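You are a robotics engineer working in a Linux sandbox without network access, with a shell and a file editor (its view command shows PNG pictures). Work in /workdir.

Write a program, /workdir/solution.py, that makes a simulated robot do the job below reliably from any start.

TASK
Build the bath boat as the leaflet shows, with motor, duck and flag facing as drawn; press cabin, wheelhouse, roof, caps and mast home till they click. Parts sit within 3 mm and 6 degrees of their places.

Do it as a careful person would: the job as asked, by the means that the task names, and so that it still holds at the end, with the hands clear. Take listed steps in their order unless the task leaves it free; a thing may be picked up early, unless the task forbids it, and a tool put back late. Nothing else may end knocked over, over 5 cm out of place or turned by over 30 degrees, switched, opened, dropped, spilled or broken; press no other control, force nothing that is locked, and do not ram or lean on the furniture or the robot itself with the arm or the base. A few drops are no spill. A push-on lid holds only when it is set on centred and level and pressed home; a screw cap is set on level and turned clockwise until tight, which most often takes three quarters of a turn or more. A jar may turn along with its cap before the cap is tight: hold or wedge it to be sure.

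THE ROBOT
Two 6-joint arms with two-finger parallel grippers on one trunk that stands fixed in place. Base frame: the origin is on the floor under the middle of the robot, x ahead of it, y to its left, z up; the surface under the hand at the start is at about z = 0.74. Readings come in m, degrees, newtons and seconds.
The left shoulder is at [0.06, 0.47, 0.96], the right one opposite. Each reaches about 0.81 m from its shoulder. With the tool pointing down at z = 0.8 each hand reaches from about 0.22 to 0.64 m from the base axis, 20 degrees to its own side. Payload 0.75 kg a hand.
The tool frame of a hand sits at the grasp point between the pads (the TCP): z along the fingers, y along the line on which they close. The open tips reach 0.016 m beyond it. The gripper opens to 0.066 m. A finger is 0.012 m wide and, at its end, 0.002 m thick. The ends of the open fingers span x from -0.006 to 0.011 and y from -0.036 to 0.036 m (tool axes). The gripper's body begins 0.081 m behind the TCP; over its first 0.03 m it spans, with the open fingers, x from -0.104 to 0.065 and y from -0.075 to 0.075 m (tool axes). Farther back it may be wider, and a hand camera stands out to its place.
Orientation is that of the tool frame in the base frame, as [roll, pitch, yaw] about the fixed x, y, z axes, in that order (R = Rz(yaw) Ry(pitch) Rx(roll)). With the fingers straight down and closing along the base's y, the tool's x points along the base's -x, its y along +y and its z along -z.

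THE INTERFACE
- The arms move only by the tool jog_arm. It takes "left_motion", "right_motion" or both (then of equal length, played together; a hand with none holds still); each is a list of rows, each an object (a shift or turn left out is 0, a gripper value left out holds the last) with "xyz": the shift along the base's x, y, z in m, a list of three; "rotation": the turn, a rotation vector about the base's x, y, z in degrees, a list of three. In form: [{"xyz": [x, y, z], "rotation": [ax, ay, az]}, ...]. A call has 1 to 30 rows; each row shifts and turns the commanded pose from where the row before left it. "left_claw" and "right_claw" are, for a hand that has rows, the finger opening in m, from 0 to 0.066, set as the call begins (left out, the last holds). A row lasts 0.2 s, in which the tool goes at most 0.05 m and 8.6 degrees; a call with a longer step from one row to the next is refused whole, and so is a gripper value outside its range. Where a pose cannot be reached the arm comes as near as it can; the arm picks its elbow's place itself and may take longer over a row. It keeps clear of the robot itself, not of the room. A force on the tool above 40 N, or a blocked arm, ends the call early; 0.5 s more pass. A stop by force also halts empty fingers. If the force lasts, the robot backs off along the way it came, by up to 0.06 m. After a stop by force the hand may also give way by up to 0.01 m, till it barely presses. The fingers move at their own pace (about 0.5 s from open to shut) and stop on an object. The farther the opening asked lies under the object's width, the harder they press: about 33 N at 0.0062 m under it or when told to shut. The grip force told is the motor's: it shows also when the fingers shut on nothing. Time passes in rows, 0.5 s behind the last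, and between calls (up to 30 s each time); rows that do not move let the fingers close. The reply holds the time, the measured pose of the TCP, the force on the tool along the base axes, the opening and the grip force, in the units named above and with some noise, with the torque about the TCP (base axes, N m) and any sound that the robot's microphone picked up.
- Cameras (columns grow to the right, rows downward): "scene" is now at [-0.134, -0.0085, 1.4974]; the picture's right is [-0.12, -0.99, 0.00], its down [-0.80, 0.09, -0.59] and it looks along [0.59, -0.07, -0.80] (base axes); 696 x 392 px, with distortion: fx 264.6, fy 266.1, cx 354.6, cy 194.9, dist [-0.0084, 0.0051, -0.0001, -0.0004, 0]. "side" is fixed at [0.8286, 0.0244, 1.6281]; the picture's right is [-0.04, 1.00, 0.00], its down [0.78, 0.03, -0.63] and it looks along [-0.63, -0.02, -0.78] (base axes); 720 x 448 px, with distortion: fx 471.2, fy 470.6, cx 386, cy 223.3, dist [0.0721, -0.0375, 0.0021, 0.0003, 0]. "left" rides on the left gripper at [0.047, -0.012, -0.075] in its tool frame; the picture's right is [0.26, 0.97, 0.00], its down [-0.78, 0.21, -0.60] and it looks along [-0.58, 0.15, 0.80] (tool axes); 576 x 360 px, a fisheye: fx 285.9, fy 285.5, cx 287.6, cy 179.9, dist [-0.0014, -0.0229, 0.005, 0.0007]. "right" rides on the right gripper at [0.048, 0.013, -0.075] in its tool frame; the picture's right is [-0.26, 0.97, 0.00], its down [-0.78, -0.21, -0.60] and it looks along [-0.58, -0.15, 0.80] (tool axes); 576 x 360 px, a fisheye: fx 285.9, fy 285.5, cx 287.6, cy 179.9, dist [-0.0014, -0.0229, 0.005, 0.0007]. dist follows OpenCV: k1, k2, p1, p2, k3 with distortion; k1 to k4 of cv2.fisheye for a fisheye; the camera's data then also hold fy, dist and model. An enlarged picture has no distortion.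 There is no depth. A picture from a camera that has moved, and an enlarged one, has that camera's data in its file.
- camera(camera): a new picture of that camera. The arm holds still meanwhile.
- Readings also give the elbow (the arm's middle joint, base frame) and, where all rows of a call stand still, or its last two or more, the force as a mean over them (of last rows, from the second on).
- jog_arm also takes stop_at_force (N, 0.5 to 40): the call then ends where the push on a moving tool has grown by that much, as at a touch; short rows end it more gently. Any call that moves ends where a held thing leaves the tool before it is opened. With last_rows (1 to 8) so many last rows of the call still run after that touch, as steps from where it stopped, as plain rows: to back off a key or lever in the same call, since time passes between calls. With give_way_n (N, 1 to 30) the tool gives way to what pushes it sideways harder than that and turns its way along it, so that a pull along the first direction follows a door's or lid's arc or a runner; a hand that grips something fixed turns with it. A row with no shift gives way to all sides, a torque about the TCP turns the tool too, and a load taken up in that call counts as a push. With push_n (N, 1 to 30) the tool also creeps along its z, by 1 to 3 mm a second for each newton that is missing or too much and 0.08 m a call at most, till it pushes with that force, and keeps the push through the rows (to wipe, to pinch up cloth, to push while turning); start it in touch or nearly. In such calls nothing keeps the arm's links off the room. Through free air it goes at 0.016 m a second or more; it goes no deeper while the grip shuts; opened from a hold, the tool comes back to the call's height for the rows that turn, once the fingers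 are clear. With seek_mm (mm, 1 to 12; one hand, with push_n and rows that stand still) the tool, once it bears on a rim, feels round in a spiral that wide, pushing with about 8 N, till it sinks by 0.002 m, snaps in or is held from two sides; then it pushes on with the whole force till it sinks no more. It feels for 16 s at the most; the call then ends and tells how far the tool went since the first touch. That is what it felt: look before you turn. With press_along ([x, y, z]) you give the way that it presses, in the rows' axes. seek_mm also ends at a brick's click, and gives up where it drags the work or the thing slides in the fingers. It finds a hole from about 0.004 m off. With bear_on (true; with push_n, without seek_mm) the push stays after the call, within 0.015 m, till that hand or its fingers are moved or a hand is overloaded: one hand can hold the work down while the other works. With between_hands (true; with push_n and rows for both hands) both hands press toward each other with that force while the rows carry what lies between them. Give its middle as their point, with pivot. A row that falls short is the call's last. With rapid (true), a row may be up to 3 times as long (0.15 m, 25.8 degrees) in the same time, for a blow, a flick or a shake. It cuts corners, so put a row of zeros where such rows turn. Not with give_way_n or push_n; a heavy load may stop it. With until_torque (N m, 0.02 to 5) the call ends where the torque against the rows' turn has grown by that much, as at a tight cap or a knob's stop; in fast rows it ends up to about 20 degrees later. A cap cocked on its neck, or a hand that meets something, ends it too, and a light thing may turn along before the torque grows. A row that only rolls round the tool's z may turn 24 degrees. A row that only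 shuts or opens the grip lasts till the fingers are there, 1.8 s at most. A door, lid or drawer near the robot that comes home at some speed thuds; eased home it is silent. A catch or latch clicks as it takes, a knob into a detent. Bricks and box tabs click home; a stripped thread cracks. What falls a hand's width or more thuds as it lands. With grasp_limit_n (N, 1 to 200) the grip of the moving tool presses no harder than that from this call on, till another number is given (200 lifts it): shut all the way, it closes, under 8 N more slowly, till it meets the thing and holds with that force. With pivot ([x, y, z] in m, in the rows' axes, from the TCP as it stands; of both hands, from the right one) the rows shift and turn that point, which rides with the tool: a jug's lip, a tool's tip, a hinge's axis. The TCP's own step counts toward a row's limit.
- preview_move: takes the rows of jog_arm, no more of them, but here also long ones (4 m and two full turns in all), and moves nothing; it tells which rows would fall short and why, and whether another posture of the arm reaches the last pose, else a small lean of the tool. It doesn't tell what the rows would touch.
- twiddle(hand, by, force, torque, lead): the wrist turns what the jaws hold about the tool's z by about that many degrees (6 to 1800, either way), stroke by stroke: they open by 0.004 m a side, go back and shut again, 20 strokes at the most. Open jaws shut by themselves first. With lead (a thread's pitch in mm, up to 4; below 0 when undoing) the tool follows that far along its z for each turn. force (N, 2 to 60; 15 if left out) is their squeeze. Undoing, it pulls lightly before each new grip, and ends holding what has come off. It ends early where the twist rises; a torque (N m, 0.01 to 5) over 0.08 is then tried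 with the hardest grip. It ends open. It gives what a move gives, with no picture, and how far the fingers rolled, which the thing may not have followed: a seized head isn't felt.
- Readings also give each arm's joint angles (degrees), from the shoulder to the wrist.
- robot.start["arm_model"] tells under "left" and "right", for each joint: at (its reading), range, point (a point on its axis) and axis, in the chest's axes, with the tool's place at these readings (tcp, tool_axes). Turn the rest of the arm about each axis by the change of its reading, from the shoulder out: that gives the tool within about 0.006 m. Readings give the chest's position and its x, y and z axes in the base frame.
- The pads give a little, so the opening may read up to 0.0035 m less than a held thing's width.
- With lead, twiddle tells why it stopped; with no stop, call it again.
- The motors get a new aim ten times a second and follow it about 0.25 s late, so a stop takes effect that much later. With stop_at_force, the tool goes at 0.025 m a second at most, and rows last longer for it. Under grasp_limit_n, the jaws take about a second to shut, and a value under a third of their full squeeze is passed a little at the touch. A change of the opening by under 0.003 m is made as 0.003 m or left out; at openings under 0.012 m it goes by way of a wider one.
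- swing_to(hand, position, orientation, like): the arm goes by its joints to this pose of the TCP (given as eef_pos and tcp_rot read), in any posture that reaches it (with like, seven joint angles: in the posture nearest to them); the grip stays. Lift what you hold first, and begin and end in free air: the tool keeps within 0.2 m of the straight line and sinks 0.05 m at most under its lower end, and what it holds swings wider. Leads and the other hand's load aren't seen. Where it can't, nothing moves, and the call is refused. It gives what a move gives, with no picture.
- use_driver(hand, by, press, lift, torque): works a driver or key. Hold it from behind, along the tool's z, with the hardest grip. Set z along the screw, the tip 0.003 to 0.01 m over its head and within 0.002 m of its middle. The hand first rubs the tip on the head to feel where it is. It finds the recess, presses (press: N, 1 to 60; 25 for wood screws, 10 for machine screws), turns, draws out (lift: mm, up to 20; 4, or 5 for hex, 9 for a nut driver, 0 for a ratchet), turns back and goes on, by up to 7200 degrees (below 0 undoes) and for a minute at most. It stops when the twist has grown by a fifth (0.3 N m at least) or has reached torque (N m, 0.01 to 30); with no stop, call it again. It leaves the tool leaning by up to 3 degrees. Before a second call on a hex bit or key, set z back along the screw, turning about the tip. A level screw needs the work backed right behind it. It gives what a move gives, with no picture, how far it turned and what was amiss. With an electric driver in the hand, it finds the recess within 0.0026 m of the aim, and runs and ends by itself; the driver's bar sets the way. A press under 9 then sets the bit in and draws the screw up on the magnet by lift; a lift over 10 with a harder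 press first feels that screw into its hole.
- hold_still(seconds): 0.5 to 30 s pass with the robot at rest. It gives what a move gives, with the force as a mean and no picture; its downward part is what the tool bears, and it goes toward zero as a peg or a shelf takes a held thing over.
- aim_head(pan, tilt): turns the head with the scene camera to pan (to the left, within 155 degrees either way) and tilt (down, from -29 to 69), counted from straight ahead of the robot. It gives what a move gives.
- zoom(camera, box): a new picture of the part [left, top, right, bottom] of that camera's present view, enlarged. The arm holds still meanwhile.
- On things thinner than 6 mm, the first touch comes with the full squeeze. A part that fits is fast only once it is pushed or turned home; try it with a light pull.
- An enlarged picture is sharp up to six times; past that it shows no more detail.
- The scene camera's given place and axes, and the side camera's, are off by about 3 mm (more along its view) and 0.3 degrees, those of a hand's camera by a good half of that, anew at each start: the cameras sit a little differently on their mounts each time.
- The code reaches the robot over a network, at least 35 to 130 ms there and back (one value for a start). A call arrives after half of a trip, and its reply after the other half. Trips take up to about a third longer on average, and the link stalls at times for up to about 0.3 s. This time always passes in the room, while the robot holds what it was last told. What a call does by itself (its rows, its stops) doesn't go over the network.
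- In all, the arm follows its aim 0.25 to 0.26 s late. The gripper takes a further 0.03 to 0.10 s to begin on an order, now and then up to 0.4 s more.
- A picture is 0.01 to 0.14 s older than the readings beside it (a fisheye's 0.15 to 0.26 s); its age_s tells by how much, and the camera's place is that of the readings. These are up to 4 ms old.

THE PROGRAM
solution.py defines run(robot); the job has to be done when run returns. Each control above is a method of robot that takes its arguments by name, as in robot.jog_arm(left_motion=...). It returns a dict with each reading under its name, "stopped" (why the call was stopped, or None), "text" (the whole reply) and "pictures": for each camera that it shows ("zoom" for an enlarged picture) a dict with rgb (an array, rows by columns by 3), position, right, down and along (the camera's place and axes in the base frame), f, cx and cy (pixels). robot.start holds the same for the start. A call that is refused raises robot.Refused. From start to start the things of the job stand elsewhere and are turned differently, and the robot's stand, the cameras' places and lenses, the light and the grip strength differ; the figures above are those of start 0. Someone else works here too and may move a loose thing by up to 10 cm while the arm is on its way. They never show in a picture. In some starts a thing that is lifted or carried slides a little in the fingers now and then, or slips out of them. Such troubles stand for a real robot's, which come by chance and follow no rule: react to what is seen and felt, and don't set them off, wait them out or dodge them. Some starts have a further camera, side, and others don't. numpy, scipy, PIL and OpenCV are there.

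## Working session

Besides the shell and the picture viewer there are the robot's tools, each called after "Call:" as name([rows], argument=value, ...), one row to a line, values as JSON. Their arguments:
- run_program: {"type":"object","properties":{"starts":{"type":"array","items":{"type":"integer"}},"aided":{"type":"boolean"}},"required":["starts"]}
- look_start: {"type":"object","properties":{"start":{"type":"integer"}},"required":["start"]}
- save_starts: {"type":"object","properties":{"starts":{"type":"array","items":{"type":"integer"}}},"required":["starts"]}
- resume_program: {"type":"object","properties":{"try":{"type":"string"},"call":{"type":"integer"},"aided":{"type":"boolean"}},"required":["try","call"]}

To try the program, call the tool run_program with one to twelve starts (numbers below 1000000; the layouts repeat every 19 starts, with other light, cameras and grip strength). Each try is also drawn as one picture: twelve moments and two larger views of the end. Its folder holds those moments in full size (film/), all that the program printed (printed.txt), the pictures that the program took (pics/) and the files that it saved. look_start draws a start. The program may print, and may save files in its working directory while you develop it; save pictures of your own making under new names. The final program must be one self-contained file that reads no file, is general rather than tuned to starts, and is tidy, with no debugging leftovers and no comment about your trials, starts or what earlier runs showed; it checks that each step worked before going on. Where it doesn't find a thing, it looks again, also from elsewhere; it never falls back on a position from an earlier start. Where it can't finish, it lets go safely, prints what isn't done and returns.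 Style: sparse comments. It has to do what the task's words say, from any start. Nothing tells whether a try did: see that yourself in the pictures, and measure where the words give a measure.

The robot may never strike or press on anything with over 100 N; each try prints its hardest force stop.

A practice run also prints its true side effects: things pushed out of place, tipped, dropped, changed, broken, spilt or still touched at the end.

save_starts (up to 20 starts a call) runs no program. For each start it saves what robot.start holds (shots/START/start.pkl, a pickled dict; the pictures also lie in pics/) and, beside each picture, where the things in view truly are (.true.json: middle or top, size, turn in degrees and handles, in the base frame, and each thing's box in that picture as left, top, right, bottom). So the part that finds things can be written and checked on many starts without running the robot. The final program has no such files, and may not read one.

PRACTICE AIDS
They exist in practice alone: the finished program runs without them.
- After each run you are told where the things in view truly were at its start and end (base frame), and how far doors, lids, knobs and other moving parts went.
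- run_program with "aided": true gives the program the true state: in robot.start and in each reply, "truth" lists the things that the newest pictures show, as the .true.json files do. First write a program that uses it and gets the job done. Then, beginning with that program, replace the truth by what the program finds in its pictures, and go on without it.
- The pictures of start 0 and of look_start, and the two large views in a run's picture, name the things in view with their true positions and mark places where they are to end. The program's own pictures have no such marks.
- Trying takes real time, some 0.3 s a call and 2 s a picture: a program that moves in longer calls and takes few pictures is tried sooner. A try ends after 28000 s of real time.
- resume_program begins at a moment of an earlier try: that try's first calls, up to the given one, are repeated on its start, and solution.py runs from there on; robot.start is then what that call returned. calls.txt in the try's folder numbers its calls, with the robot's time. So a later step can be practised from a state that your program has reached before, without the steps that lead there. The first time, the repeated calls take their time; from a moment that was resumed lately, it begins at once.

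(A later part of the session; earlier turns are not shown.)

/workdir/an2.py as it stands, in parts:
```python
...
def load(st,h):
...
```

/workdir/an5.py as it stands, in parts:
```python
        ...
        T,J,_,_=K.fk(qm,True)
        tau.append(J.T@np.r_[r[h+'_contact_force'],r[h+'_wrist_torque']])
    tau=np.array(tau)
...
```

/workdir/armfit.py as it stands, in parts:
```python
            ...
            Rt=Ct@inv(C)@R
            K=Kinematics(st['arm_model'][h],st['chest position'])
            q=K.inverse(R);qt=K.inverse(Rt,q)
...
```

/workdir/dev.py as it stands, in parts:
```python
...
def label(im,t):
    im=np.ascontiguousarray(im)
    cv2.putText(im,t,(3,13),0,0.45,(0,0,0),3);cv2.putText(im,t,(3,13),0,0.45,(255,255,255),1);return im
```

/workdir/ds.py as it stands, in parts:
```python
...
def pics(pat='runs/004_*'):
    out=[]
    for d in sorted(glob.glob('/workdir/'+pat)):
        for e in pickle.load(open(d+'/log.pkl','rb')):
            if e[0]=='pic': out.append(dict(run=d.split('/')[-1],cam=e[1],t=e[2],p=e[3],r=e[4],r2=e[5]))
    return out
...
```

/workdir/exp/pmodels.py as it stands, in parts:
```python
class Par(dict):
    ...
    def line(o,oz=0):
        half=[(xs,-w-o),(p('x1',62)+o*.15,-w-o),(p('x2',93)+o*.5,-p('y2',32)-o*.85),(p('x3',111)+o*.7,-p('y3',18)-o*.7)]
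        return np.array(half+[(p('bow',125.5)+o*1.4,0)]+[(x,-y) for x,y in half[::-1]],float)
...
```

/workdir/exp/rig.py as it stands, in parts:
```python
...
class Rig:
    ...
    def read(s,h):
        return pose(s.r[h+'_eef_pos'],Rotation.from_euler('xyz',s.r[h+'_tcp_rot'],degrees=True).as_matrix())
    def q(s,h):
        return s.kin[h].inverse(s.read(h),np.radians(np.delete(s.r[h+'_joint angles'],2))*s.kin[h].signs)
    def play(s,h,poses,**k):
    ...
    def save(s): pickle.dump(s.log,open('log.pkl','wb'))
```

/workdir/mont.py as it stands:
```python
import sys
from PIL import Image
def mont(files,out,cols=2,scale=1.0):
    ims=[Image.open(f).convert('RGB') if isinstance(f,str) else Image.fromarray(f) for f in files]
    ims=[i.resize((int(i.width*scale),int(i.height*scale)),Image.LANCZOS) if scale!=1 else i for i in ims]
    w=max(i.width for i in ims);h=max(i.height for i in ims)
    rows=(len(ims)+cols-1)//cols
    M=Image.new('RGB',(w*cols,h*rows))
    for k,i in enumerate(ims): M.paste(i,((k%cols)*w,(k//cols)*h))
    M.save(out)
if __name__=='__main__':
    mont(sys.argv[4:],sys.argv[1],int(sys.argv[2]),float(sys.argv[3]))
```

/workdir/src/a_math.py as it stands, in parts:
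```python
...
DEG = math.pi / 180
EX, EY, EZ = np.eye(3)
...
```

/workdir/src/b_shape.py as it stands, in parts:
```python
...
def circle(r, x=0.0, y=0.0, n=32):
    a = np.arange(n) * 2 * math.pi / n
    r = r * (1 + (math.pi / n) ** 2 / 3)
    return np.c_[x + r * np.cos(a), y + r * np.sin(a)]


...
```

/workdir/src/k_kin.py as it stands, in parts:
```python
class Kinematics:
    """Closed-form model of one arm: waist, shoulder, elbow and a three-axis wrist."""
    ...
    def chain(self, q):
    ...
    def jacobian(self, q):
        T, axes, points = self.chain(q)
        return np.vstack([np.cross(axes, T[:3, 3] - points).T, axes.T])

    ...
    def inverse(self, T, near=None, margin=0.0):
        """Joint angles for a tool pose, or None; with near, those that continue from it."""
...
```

View /tmp/a.png

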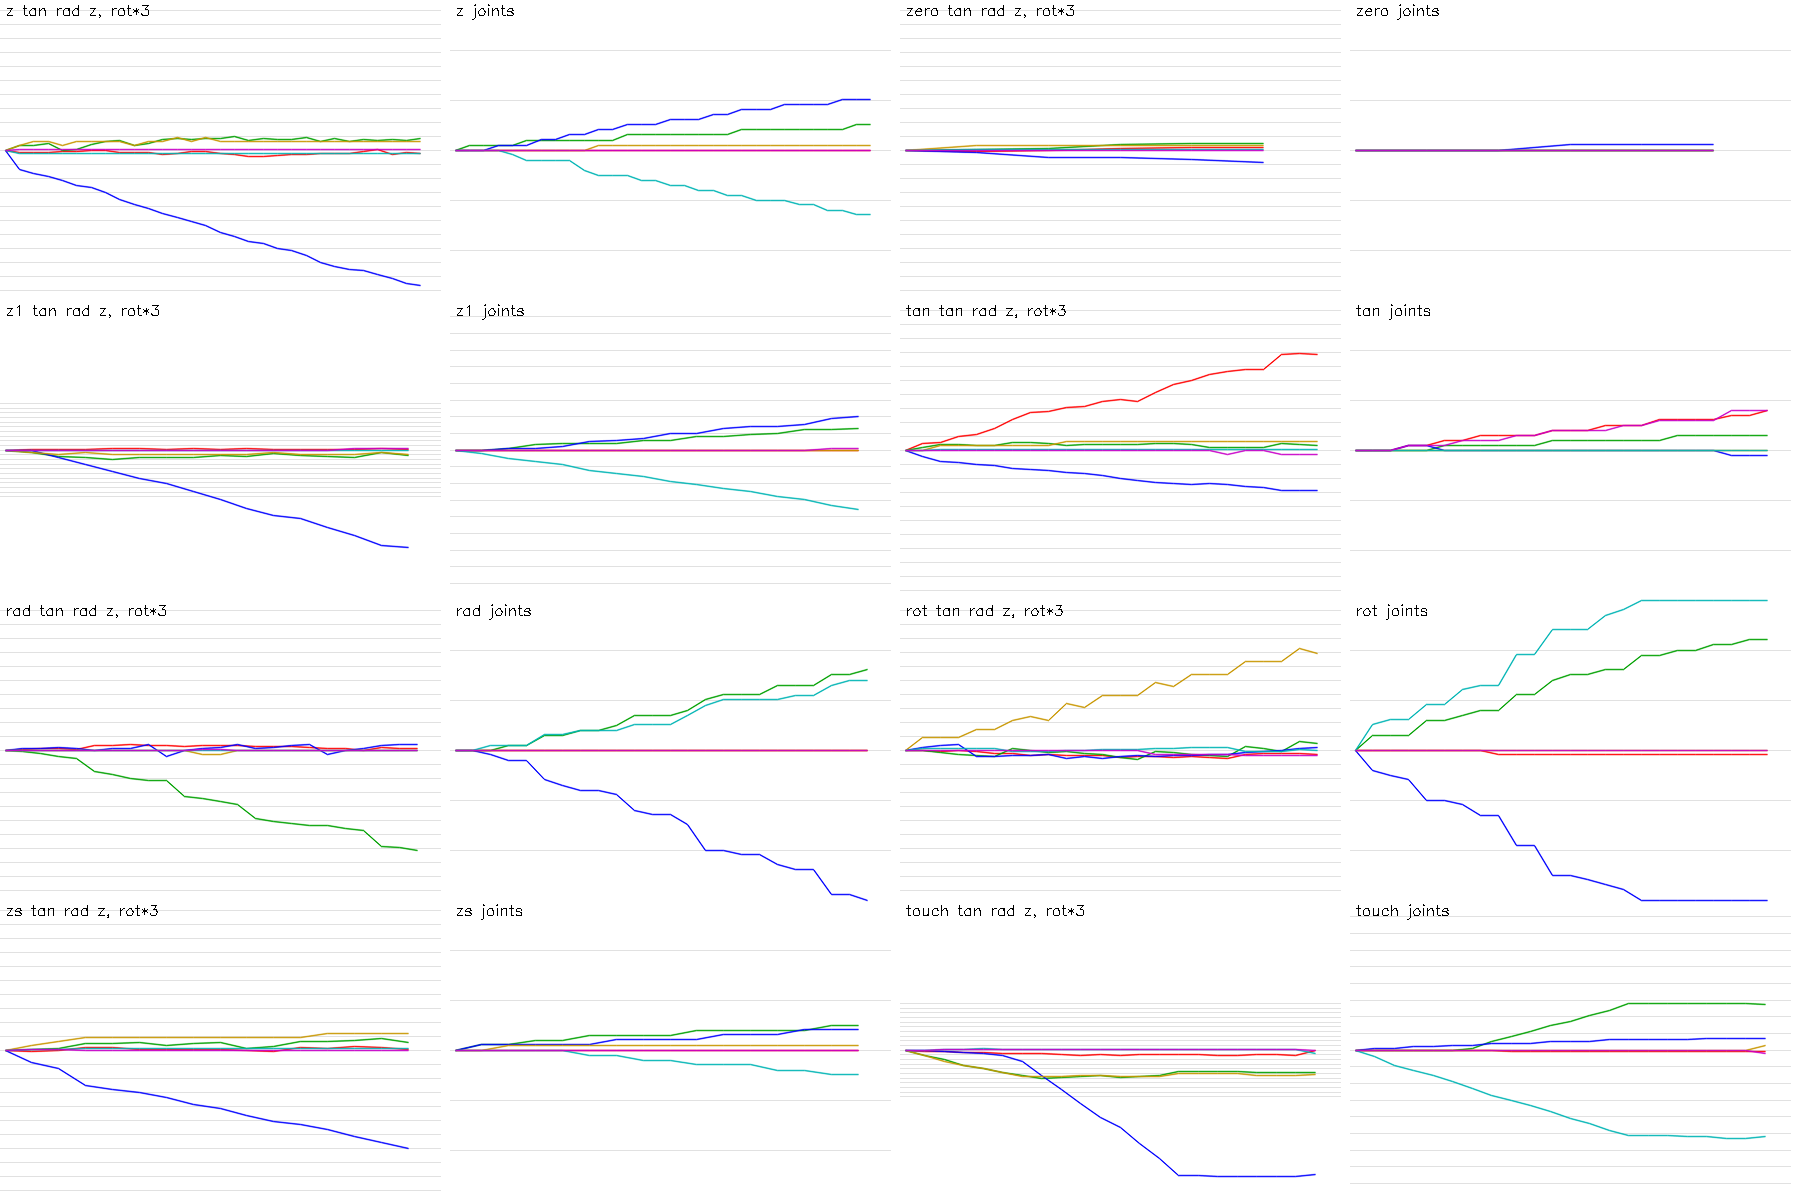

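```bash
cd /workdir && cat > t.py <<'E'
from dev import *
im=np.full((1200,1800,3),255,np.uint8)
ALL=[]
for ri,(run,st) in enumerate((('005_start4',4),('005_start1',1),('003_start0',0),('003_start2',2))):
  if not os.path.exists(f'runs/{run}/log.pkl'): continue
  L=pickle.load(open(f'runs/{run}/log.pkl','rb'));S=pickle.load(open(f'shots/{st}/start.pkl','rb'))
  if ri>1: continue
  for h in('left','right'):
    K=Kinematics(S['arm_model'][h],S['chest position']);prev=None
    for e in [e for e in L if e[0]=='jog' and e[1]==h]:
        r=e[5];q=np.radians(np.delete(r[h+'_joint angles'],2))*K.signs
        tau=-K.jacobian(q).T@np.r_[r[h+'_contact_force'],r[h+'_wrist_torque']]
        c=K.inverse(e[2],q)
        T,ax,pt=K.chain(q)
        if prev is not None: ALL.append((ri*2+(h=='right'),len(e[3]),q,q-prev[0],tau,tau-prev[1],(c-q)-prev[2],pt,T))
        prev=q,tau,c-q
pickle.dump(ALL,open('/tmp/all.pkl','wb'))
for j in range(6):
    A=[a for a in ALL if a[1]<=2]
    x=np.array([a[6][j] for a in A]);y=np.array([a[5][j] for a in A])
    print(j,'kp',(y@y)/(x@y),(x@y)/(x@x),'res',np.std(y-x*(x@y)/(x@x)))
    sc=90/np.abs([a[4][j] for a in ALL]).max()
    cv2.line(im,(0,100+200*j),(1800,100+200*j),(0,0,0));cv2.putText(im,'%.2f'%(90/sc),(0,20+200*j),0,.5,(0,0,0))
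    for i,a in enumerate(ALL):
        d=a[3][j]/DEG
        cv2.circle(im,(int(10+i*1780/len(ALL)),int(100+200*j-a[4][j]*sc)),2,(255,0,0) if d>0.15 else (0,0,255) if d<-0.15 else (190,190,190),-1)
Image.fromarray(im).save('/tmp/a.png')
E
python t.py
```

```text
0 kp 528.0350108212207 93.1555544085575 res 0.6500997056594445
1 kp 227.26216159675292 37.237832731673755 res 1.9678941431939312
2 kp 447.5494737582487 319.1674496882279 res 2.010339704970112
3 kp 483.0008081661623 2.6959060627246605 res 0.22320363083690303
4 kp -1360.1165135442482 -92.25693113684547 res 2.2394851952361714
5 kp -190.18815818361702 -0.3752209850726163 res 0.05416004970295594
```

View /tmp/a.png

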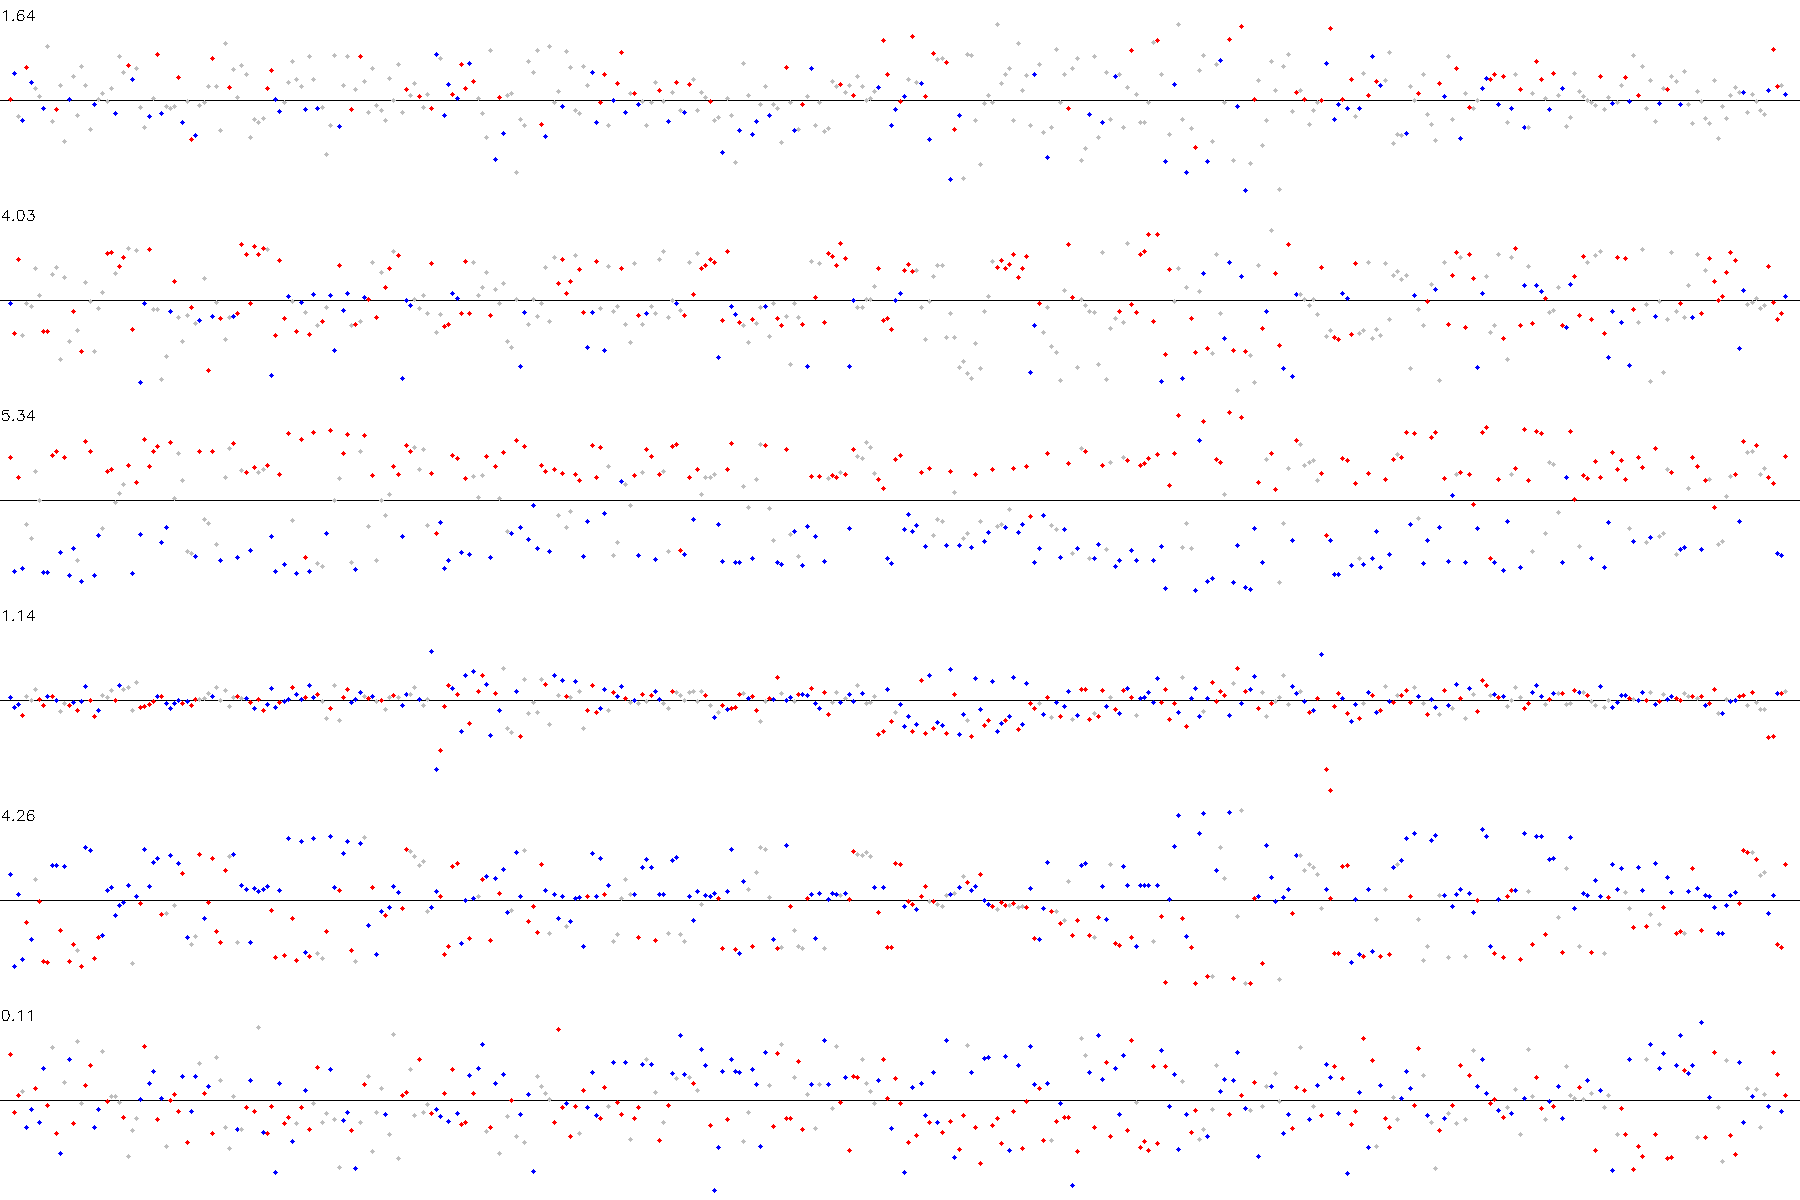

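```bash
cd /workdir && cat > t.py <<'E'
from dev import *
im=np.full((1200,1800,3),255,np.uint8)
ALL=[]
for ri,(run,st) in enumerate((('005_start4',4),('005_start1',1))):
  L=pickle.load(open(f'runs/{run}/log.pkl','rb'));S=pickle.load(open(f'shots/{st}/start.pkl','rb'))
  for h in('left','right'):
    K=Kinematics(S['arm_model'][h],S['chest position']);prev=None
    for e in [e for e in L if e[0]=='jog' and e[1]==h]:
        r=e[5];q=np.radians(np.delete(r[h+'_joint angles'],2))*K.signs
        J=K.jacobian(q);F=np.array(r[h+'_contact_force'])
        c=K.inverse(e[2],q)
        t0=-np.linalg.solve(J[:3,:3],J[:3]@J[:3].T@F)
        tau=np.r_[t0,-J[3:,3:].T@np.array(r[h+'_wrist_torque'])]
        if prev is not None: ALL.append((ri*2+(h=='right'),len(e[3]),q,q-prev[0],tau,tau-prev[1],(c-q)-prev[2]))
        prev=q,tau,c-q
for j in range(6):
    A=[a for a in ALL if a[1]<=2]
    x=np.array([a[6][j] for a in A]);y=np.array([a[5][j] for a in A])
    print(j,'kp',(y@y)/(x@y),(x@y)/(x@x),'res',np.std(y-x*(x@y)/(x@x)))
    sc=90/np.abs([a[4][j] for a in ALL]).max()
    cv2.line(im,(0,100+200*j),(1800,100+200*j),(0,0,0));cv2.putText(im,'%.2f'%(90/sc),(0,20+200*j),0,.5,(0,0,0))
    for i,a in enumerate(ALL):
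        d=a[3][j]/DEG
        cv2.circle(im,(int(10+i*1780/len(ALL)),int(100+200*j-a[4][j]*sc)),2,(255,0,0) if d>0.15 else (0,0,255) if d<-0.15 else (190,190,190),-1)
Image.fromarray(im).save('/tmp/a.png')
E
python t.py
```

```text
0 kp 632.2429715443183 100.46524629431386 res 0.7465576162125624
1 kp 123.5897569921207 57.684623993665966 res 1.442448667467978
2 kp 716.1494073920724 481.2269651076972 res 3.3390659572447787
3 kp 46.86931645579432 3.764667471636675 res 0.07901662088410527
4 kp 92.0709673111466 23.927386471560407 res 0.26442470632117776
5 kp -190.1881581836175 -0.37522098507261537 res 0.05416004970295593
```

View /tmp/a.png

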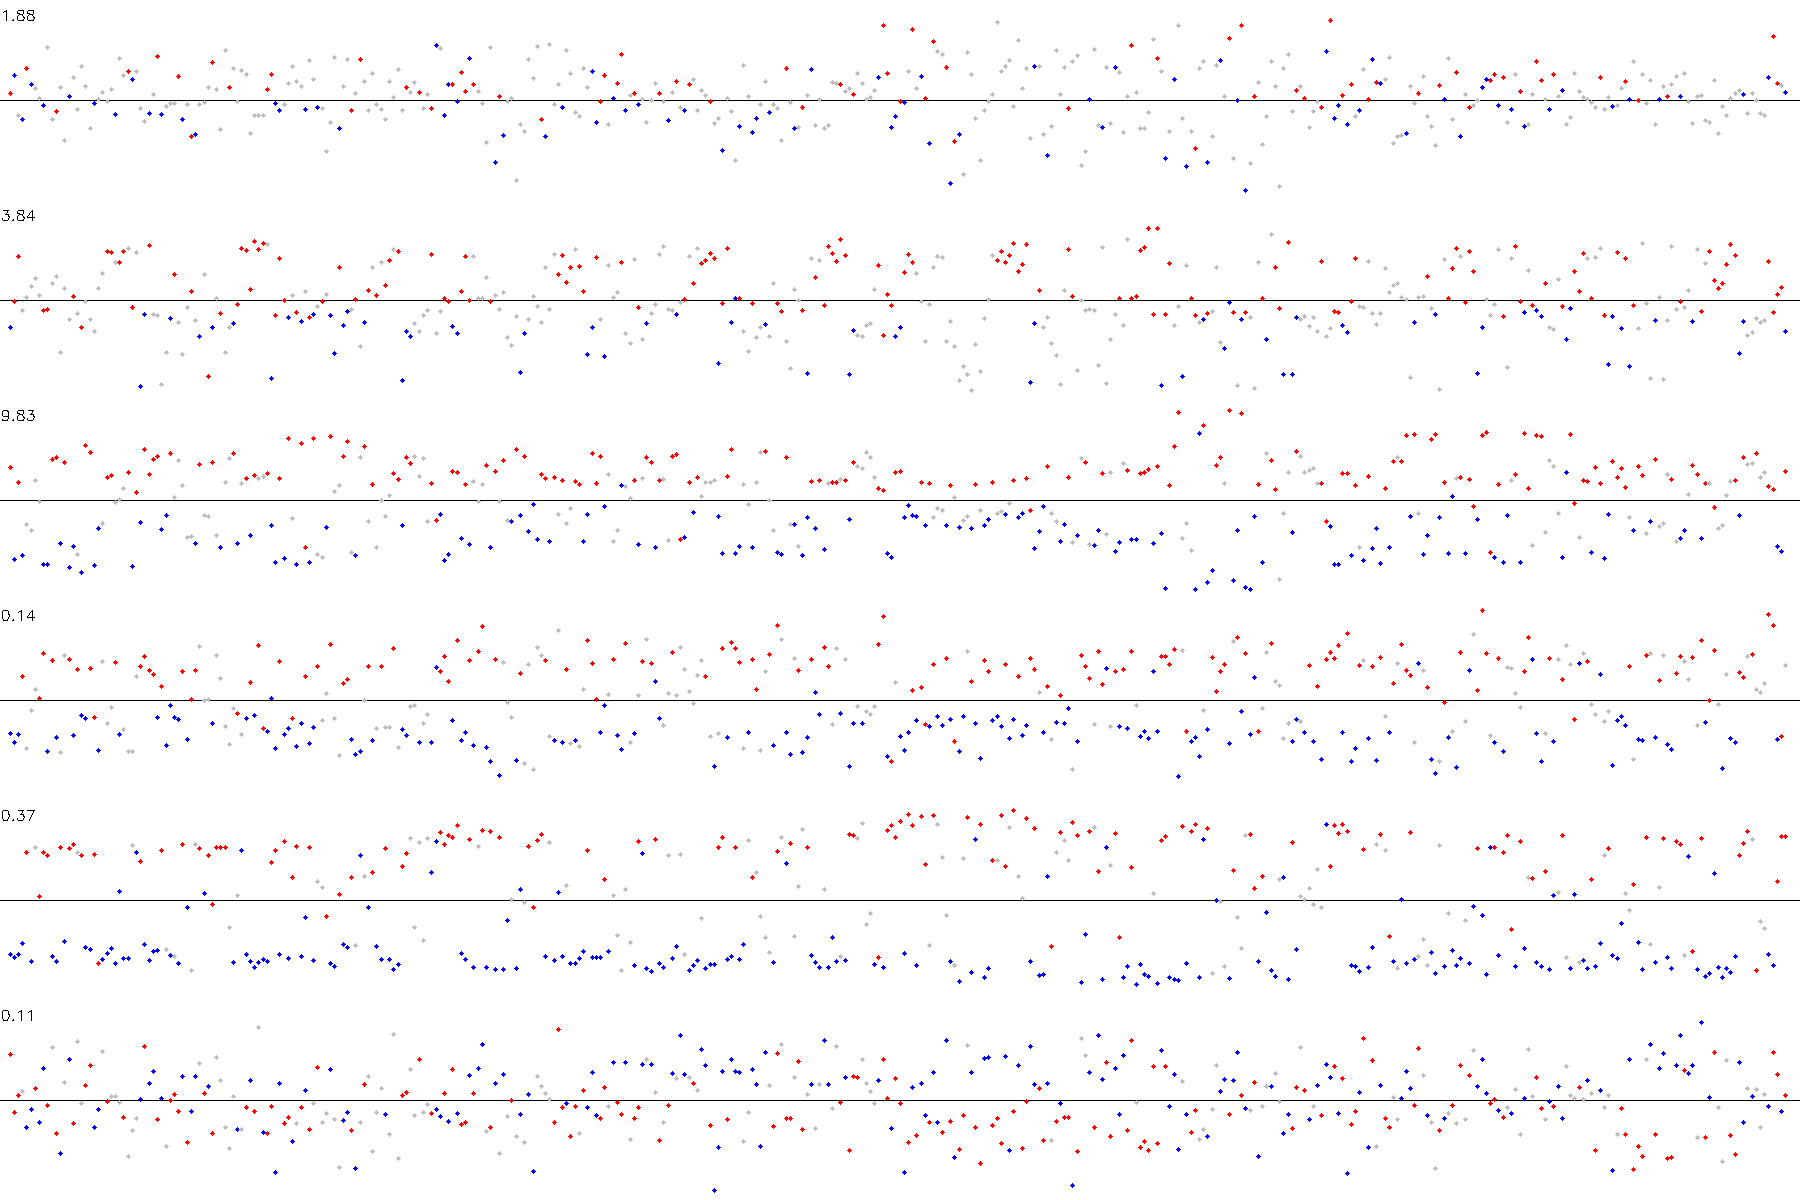

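```bash
cd /workdir && python - <<'E'
s=open('t.py').read()
s=s.replace("t0=-np.linalg.solve(J[:3,:3],J[:3]@J[:3].T@F)","T,ax,pt=K.chain(q);t0=-np.cross(ax[:3],pt[3]-pt[:3])@F-J[3:,:3].T@np.array(r[h+'_wrist_torque'])")
open('t.py','w').write(s)
E
python t.py
```

```text
0 kp 290.36888697912565 69.24102057234991 res 0.3996552575224027
1 kp 97.61465321356975 93.4073374064286 res 0.4637694787463692
2 kp 190.14252844274424 122.80695400127395 res 0.903076849308473
3 kp 46.86931645579432 3.764667471636675 res 0.07901662088410527
4 kp 92.0709673111466 23.927386471560407 res 0.26442470632117776
5 kp -190.1881581836175 -0.37522098507261537 res 0.05416004970295593
```

View /tmp/a.png

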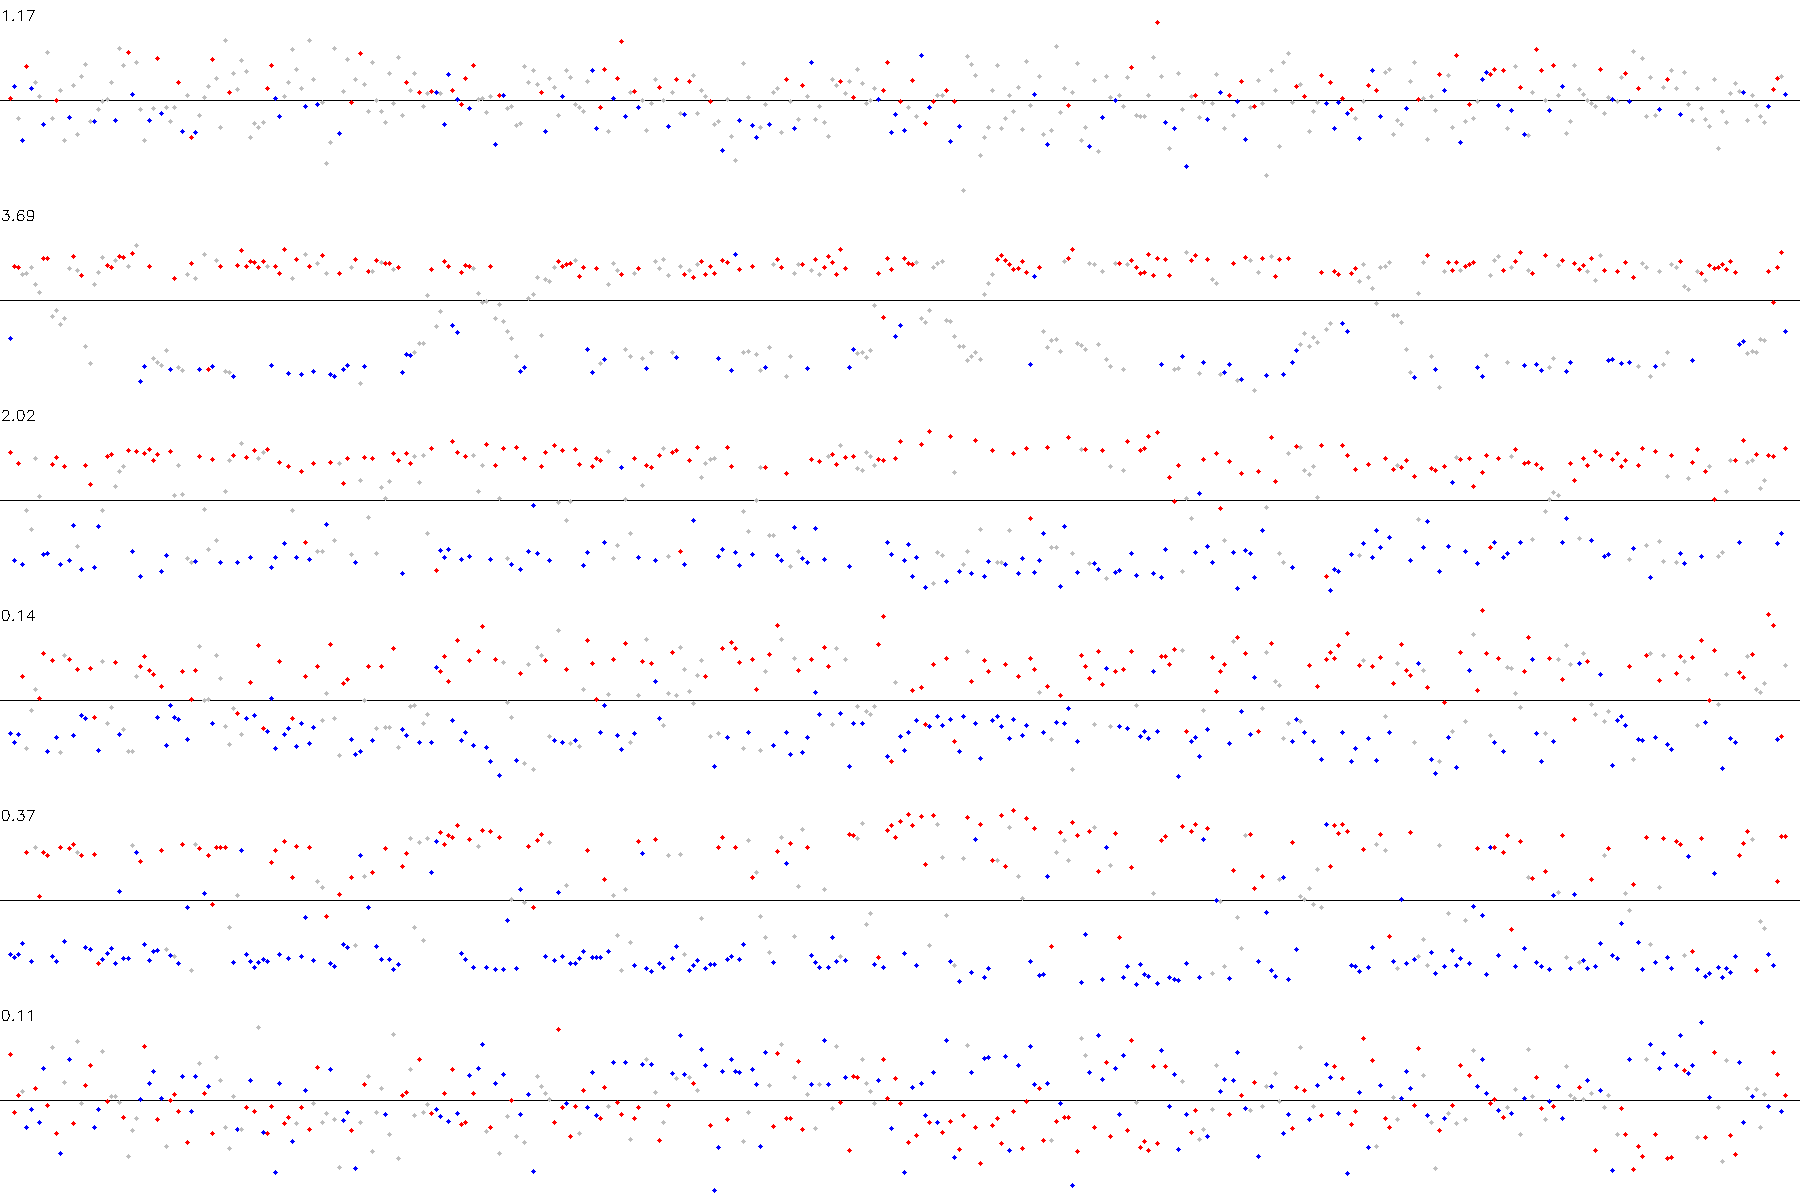

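```bash
cd /workdir && cat > t.py <<'E'
from dev import *
def eff(K,q,r,h):
    T,ax,pt=K.chain(q);F=np.array(r.get(h+'_mean force',r[h+'_contact_force']))
    return -np.cross(ax,pt[3]-pt)@F-ax@np.array(r[h+'_wrist_torque'])
L=pickle.load(open('runs/006_start1/log.pkl','rb'));S=pickle.load(open(f'shots/1/start.pkl','rb'))
h='left';K=Kinematics(S['arm_model'][h],S['chest position']);on=False
for e in L:
    if e[0]=='mark': on=e[1]=='touch'
    elif e[0]=='end': on=False
    elif on and e[0]=='jog':
        r=e[5];q=np.radians(np.delete(r[h+'_joint angles'],2))*K.signs
        print((K.inverse(e[2],q)-q)/DEG,eff(K,q,r,h))
ALL=[]
for d in sorted(glob.glob('runs/00[45]_*')):
  L=pickle.load(open(d+'/log.pkl','rb'));S=pickle.load(open(f"shots/{d.split('start')[1]}/start.pkl",'rb'))
  for h in('left','right'):
    K=Kinematics(S['arm_model'][h],S['chest position']);prev=None
    for e in [e for e in L if e[0]=='jog' and e[1]==h]:
        r=e[5];q=np.radians(np.delete(r[h+'_joint angles'],2))*K.signs
        T,ax,pt=K.chain(q);tip=pt[3]+0.07*T[:3,2]
        load=np.cross(ax,tip-pt)@-EZ
        if prev is not None: ALL.append((d,h,q-prev,eff(K,q,r,h),load,len(e[3])))
        prev=q
im=np.full((900,1800,3),255,np.uint8)
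for j in range(6):
    ox,oy=(j%3)*600,(j//3)*450
    y=np.array([a[3][j] for a in ALL]);x=np.array([a[4][j] for a in ALL]);d=np.array([a[2][j] for a in ALL])/DEG
    sy=200/np.abs(y).max();sx=280/max(np.abs(x).max(),1e-3)
    cv2.line(im,(ox,oy+225),(ox+590,oy+225),(0,0,0));cv2.putText(im,'%.2f %.2f'%(200/sy,280/sx),(ox,oy+20),0,.5,(0,0,0))
    for a,b,c in zip(x,y,d):
        if abs(c)>.3: cv2.circle(im,(int(ox+300+a*sx),int(oy+225-b*sy)),2,(255,0,0) if c>0 else (0,0,255),-1)
    for s in(1,-1):
        m=d*s>.3;print(j,s,np.median(y[m]),np.polyfit(x[m],y[m],1) if x.std()>1e-3 else '',[round(np.median([a[3][j] for a in ALL if a[0]==dd and a[1]==hh and a[2][j]*s>.3*DEG]),2) for dd in sorted(set(a[0] for a in ALL)) for hh in('left','right')].__repr__().replace('np.float64',''))
Image.fromarray(im).save('/tmp/a.png')
E
python t.py
```

```text
[-0.38 -0.8  -0.63  1.1  -0.17 -0.89] [ 0.06 -2.09  0.82  0.05 -0.32 -0.01]
[-0.38 -0.49 -0.66  1.1  -0.15 -0.89] [-0.27 -1.26  0.91  0.04 -0.27  0.  ]
[-0.38 -0.17 -0.6   1.1  -0.03 -0.89] [-0.12 -0.63  1.14 -0.02 -0.3  -0.01]
[-0.38  0.14 -0.64  1.1  -0.11 -0.89] [-0.1  -0.32  1.14  0.02 -0.3  -0.01]
[-0.38  0.46 -0.59  1.1  -0.18 -0.89] [-0.22  0.27  1.05  0.05 -0.33  0.01]
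[-0.38  0.78 -0.64  1.1  -0.15 -0.89] [-0.15  1.08  1.15 -0.03 -0.34 -0.05]
[-0.38  1.01 -0.6   1.1  -0.11 -0.89] [-0.1   1.3   0.8   0.03 -0.34 -0.  ]
[-0.38  0.94 -0.66  1.1  -0.07 -0.89] [-0.15  1.37  0.91  0.01 -0.3  -0.04]
[-0.28  0.97 -0.64  1.1  -0.14 -0.89] [-0.15  1.53  0.79  0.   -0.32 -0.01]
[-0.28  1.01 -0.61  1.1  -0.19 -0.89] [-0.09  1.39  0.8  -0.   -0.33 -0.01]
[-0.28  0.94 -0.7   1.1  -0.15 -0.89] [ 0.06  1.4   0.87 -0.04 -0.28 -0.04]
[-0.28  1.08 -0.69  1.1  -0.1  -0.89] [-0.01  1.45  1.   -0.04 -0.33 -0.02]
[-0.28  1.03 -0.68  1.1  -0.15 -0.89] [-0.08  1.42  0.71 -0.04 -0.28 -0.02]
[-0.28  1.08 -0.78  1.1  -0.09 -0.89] [-0.24  1.5   0.85 -0.01 -0.29  0.  ]
[-0.28  1.03 -0.79  1.1  -0.13 -0.89] [-0.3   2.56  0.9   0.05 -0.42  0.04]
[-0.28  1.38 -0.8   1.1  -0.47 -0.89] [-0.58  4.82  2.07  0.01 -0.54  0.01]
[-0.28  1.73 -0.82  1.1  -0.81 -0.89] [-0.43  6.96  2.57  0.   -0.6   0.01]
[-0.28  2.09 -0.85  1.1  -1.04 -0.89] [-0.45  9.03  2.86  0.01 -0.71  0.  ]
[-0.28  2.45 -0.98  1.1  -1.37 -0.89] [-0.38 11.21  3.42 -0.02 -0.78 -0.04]
[-0.28  2.82 -1.02  1.1  -1.6  -0.89] [-0.29 13.23  3.75 -0.   -0.85  0.  ]
[-0.28  3.18 -1.06  1.1  -1.92 -0.89] [-0.32 15.2   4.02 -0.01 -0.93 -0.01]
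[-0.28  3.65 -1.11  0.8  -2.34 -0.69] [-0.49 17.53  5.26 -0.04 -0.1  -0.02]
0 1 0.09043523143118742  [(0.09), (0.09), (0.05), (-0.01), (0.22), (0.07), (0.06), (0.01), (0.06), (0.19), (0.13), (0.17)]
0 -1 -0.06961248353756189  [(-0.09), (-0.1), (0.0), (-0.03), (-0.02), (-0.1), (-0.02), (-0.09), (-0.16), (-0.05), (-0.24), (-0.11)]
1 1 1.3362136974060188 [2.12 0.32] [(1.17), (1.27), (1.08), (1.36), (1.11), (1.32), (1.34), (1.18), (1.5), (1.37), (1.46), (1.35)]
1 -1 -2.066133873543564 [-4.18 -0.54] [(-1.98), (-1.95), (-1.56), (-2.3), (-2.02), (-1.92), (-2.1), (-2.06), (-2.43), (-2.6), (-2.75), (-2.43)]
2 1 1.0705846209871352 [-2.37  1.66] [(1.2), (1.12), (1.25), (1.09), (1.28), (1.02), (1.28), (1.14), (1.16), (0.89), (0.96), (0.93)]
2 -1 -1.4646059250934322 [ 4.75 -2.67] [(-1.48), (-1.55), (-1.62), (-1.5), (-1.6), (-1.31), (-1.55), (-1.53), (-1.53), (-1.02), (-1.36), (-1.29)]
3 1 0.05516239336659514 [-0.64  0.05] [(0.06), (0.05), (0.07), (0.06), (0.03), (0.04), (0.08), (0.05), (0.05), (0.06), (0.04), (0.06)]
3 -1 -0.057523507625599136 [-0.11 -0.05] [(-0.06), (-0.05), (-0.07), (-0.07), (-0.06), (-0.07), (-0.06), (-0.06), (-0.04), (-0.07), (-0.05), (-0.06)]
4 1 0.23941206806133214 [-1.02  0.22] [(0.2), (0.25), (0.29), (0.23), (0.19), (0.27), (0.24), (0.26), (0.28), (0.23), (0.21), (0.25)]
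4 -1 -0.24815708084231472 [-0.26 -0.22] [(-0.2), (-0.25), (-0.3), (-0.24), (-0.2), (-0.27), (-0.23), (-0.26), (-0.3), (-0.27), (-0.23), (-0.26)]
5 1 -0.008056275196928076  [(0.01), (-0.0), (-0.0), (0.01), (-0.01), (-0.01), (0.01), (-0.01), (-0.02), (-0.02), (-0.01), (-0.02)]
5 -1 0.006376408812303832  [(0.01), (0.01), (0.0), (0.01), (-0.0), (-0.0), (-0.01), (0.0), (0.02), (0.01), (-0.01), (0.03)]
```

View /tmp/a.png

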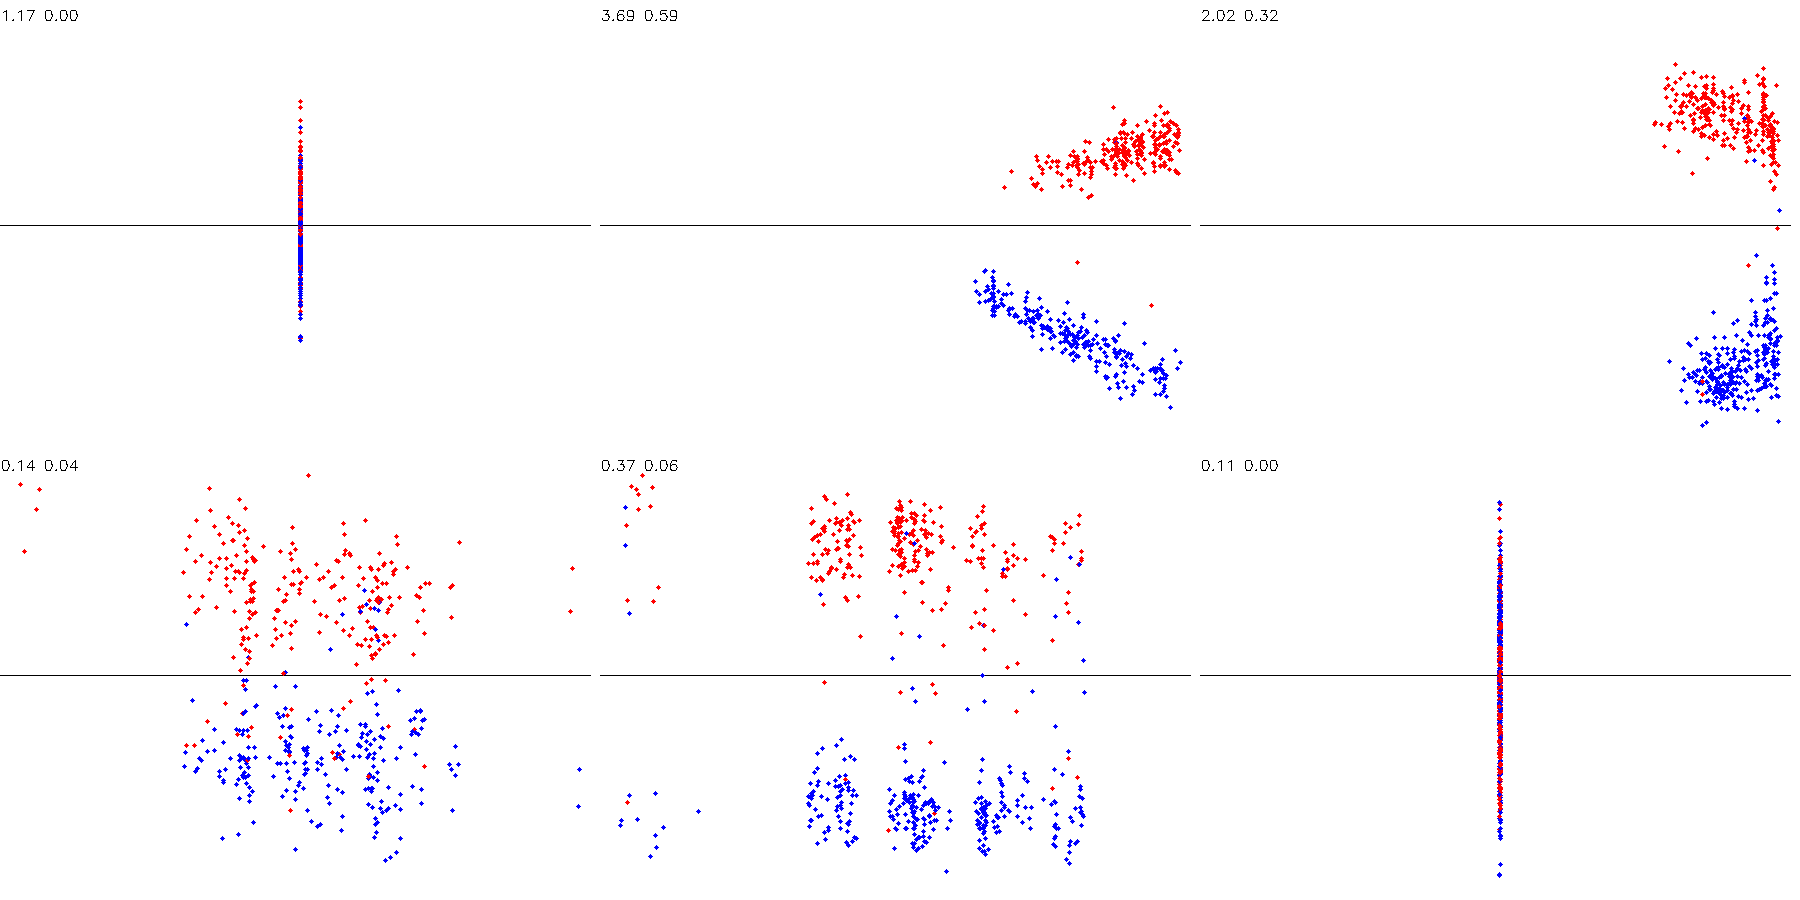

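```bash
cd /workdir && cat > t.py <<'E'
from dev import *
from ds import pics
P=pics('runs/005_start4')
F=[p for p in P if isinstance(p['t'],tuple) and p['t'][0]=='fingers']
mont([label(np.clip((p['p']['rgb']/255.)**0.55*255,0,255).astype(np.uint8),f"{p['cam']} {p['r'][p['cam']+'_width']}") for p in F],'/tmp/a.png',4,0.82)
print(F[0]['p']['f'],F[0]['p']['cx'],F[0]['p']['cy'])
B=[p for p in P if isinstance(p['t'],tuple) and p['t'][0]=='body']
mont([np.clip((p['p']['rgb']/255.)**0.55*255,0,255).astype(np.uint8) for p in B[:8]],'/tmp/b.png',3,0.87)
print(len(B))
E
python t.py
```

```text
320.6 286.8 287.6
16
```

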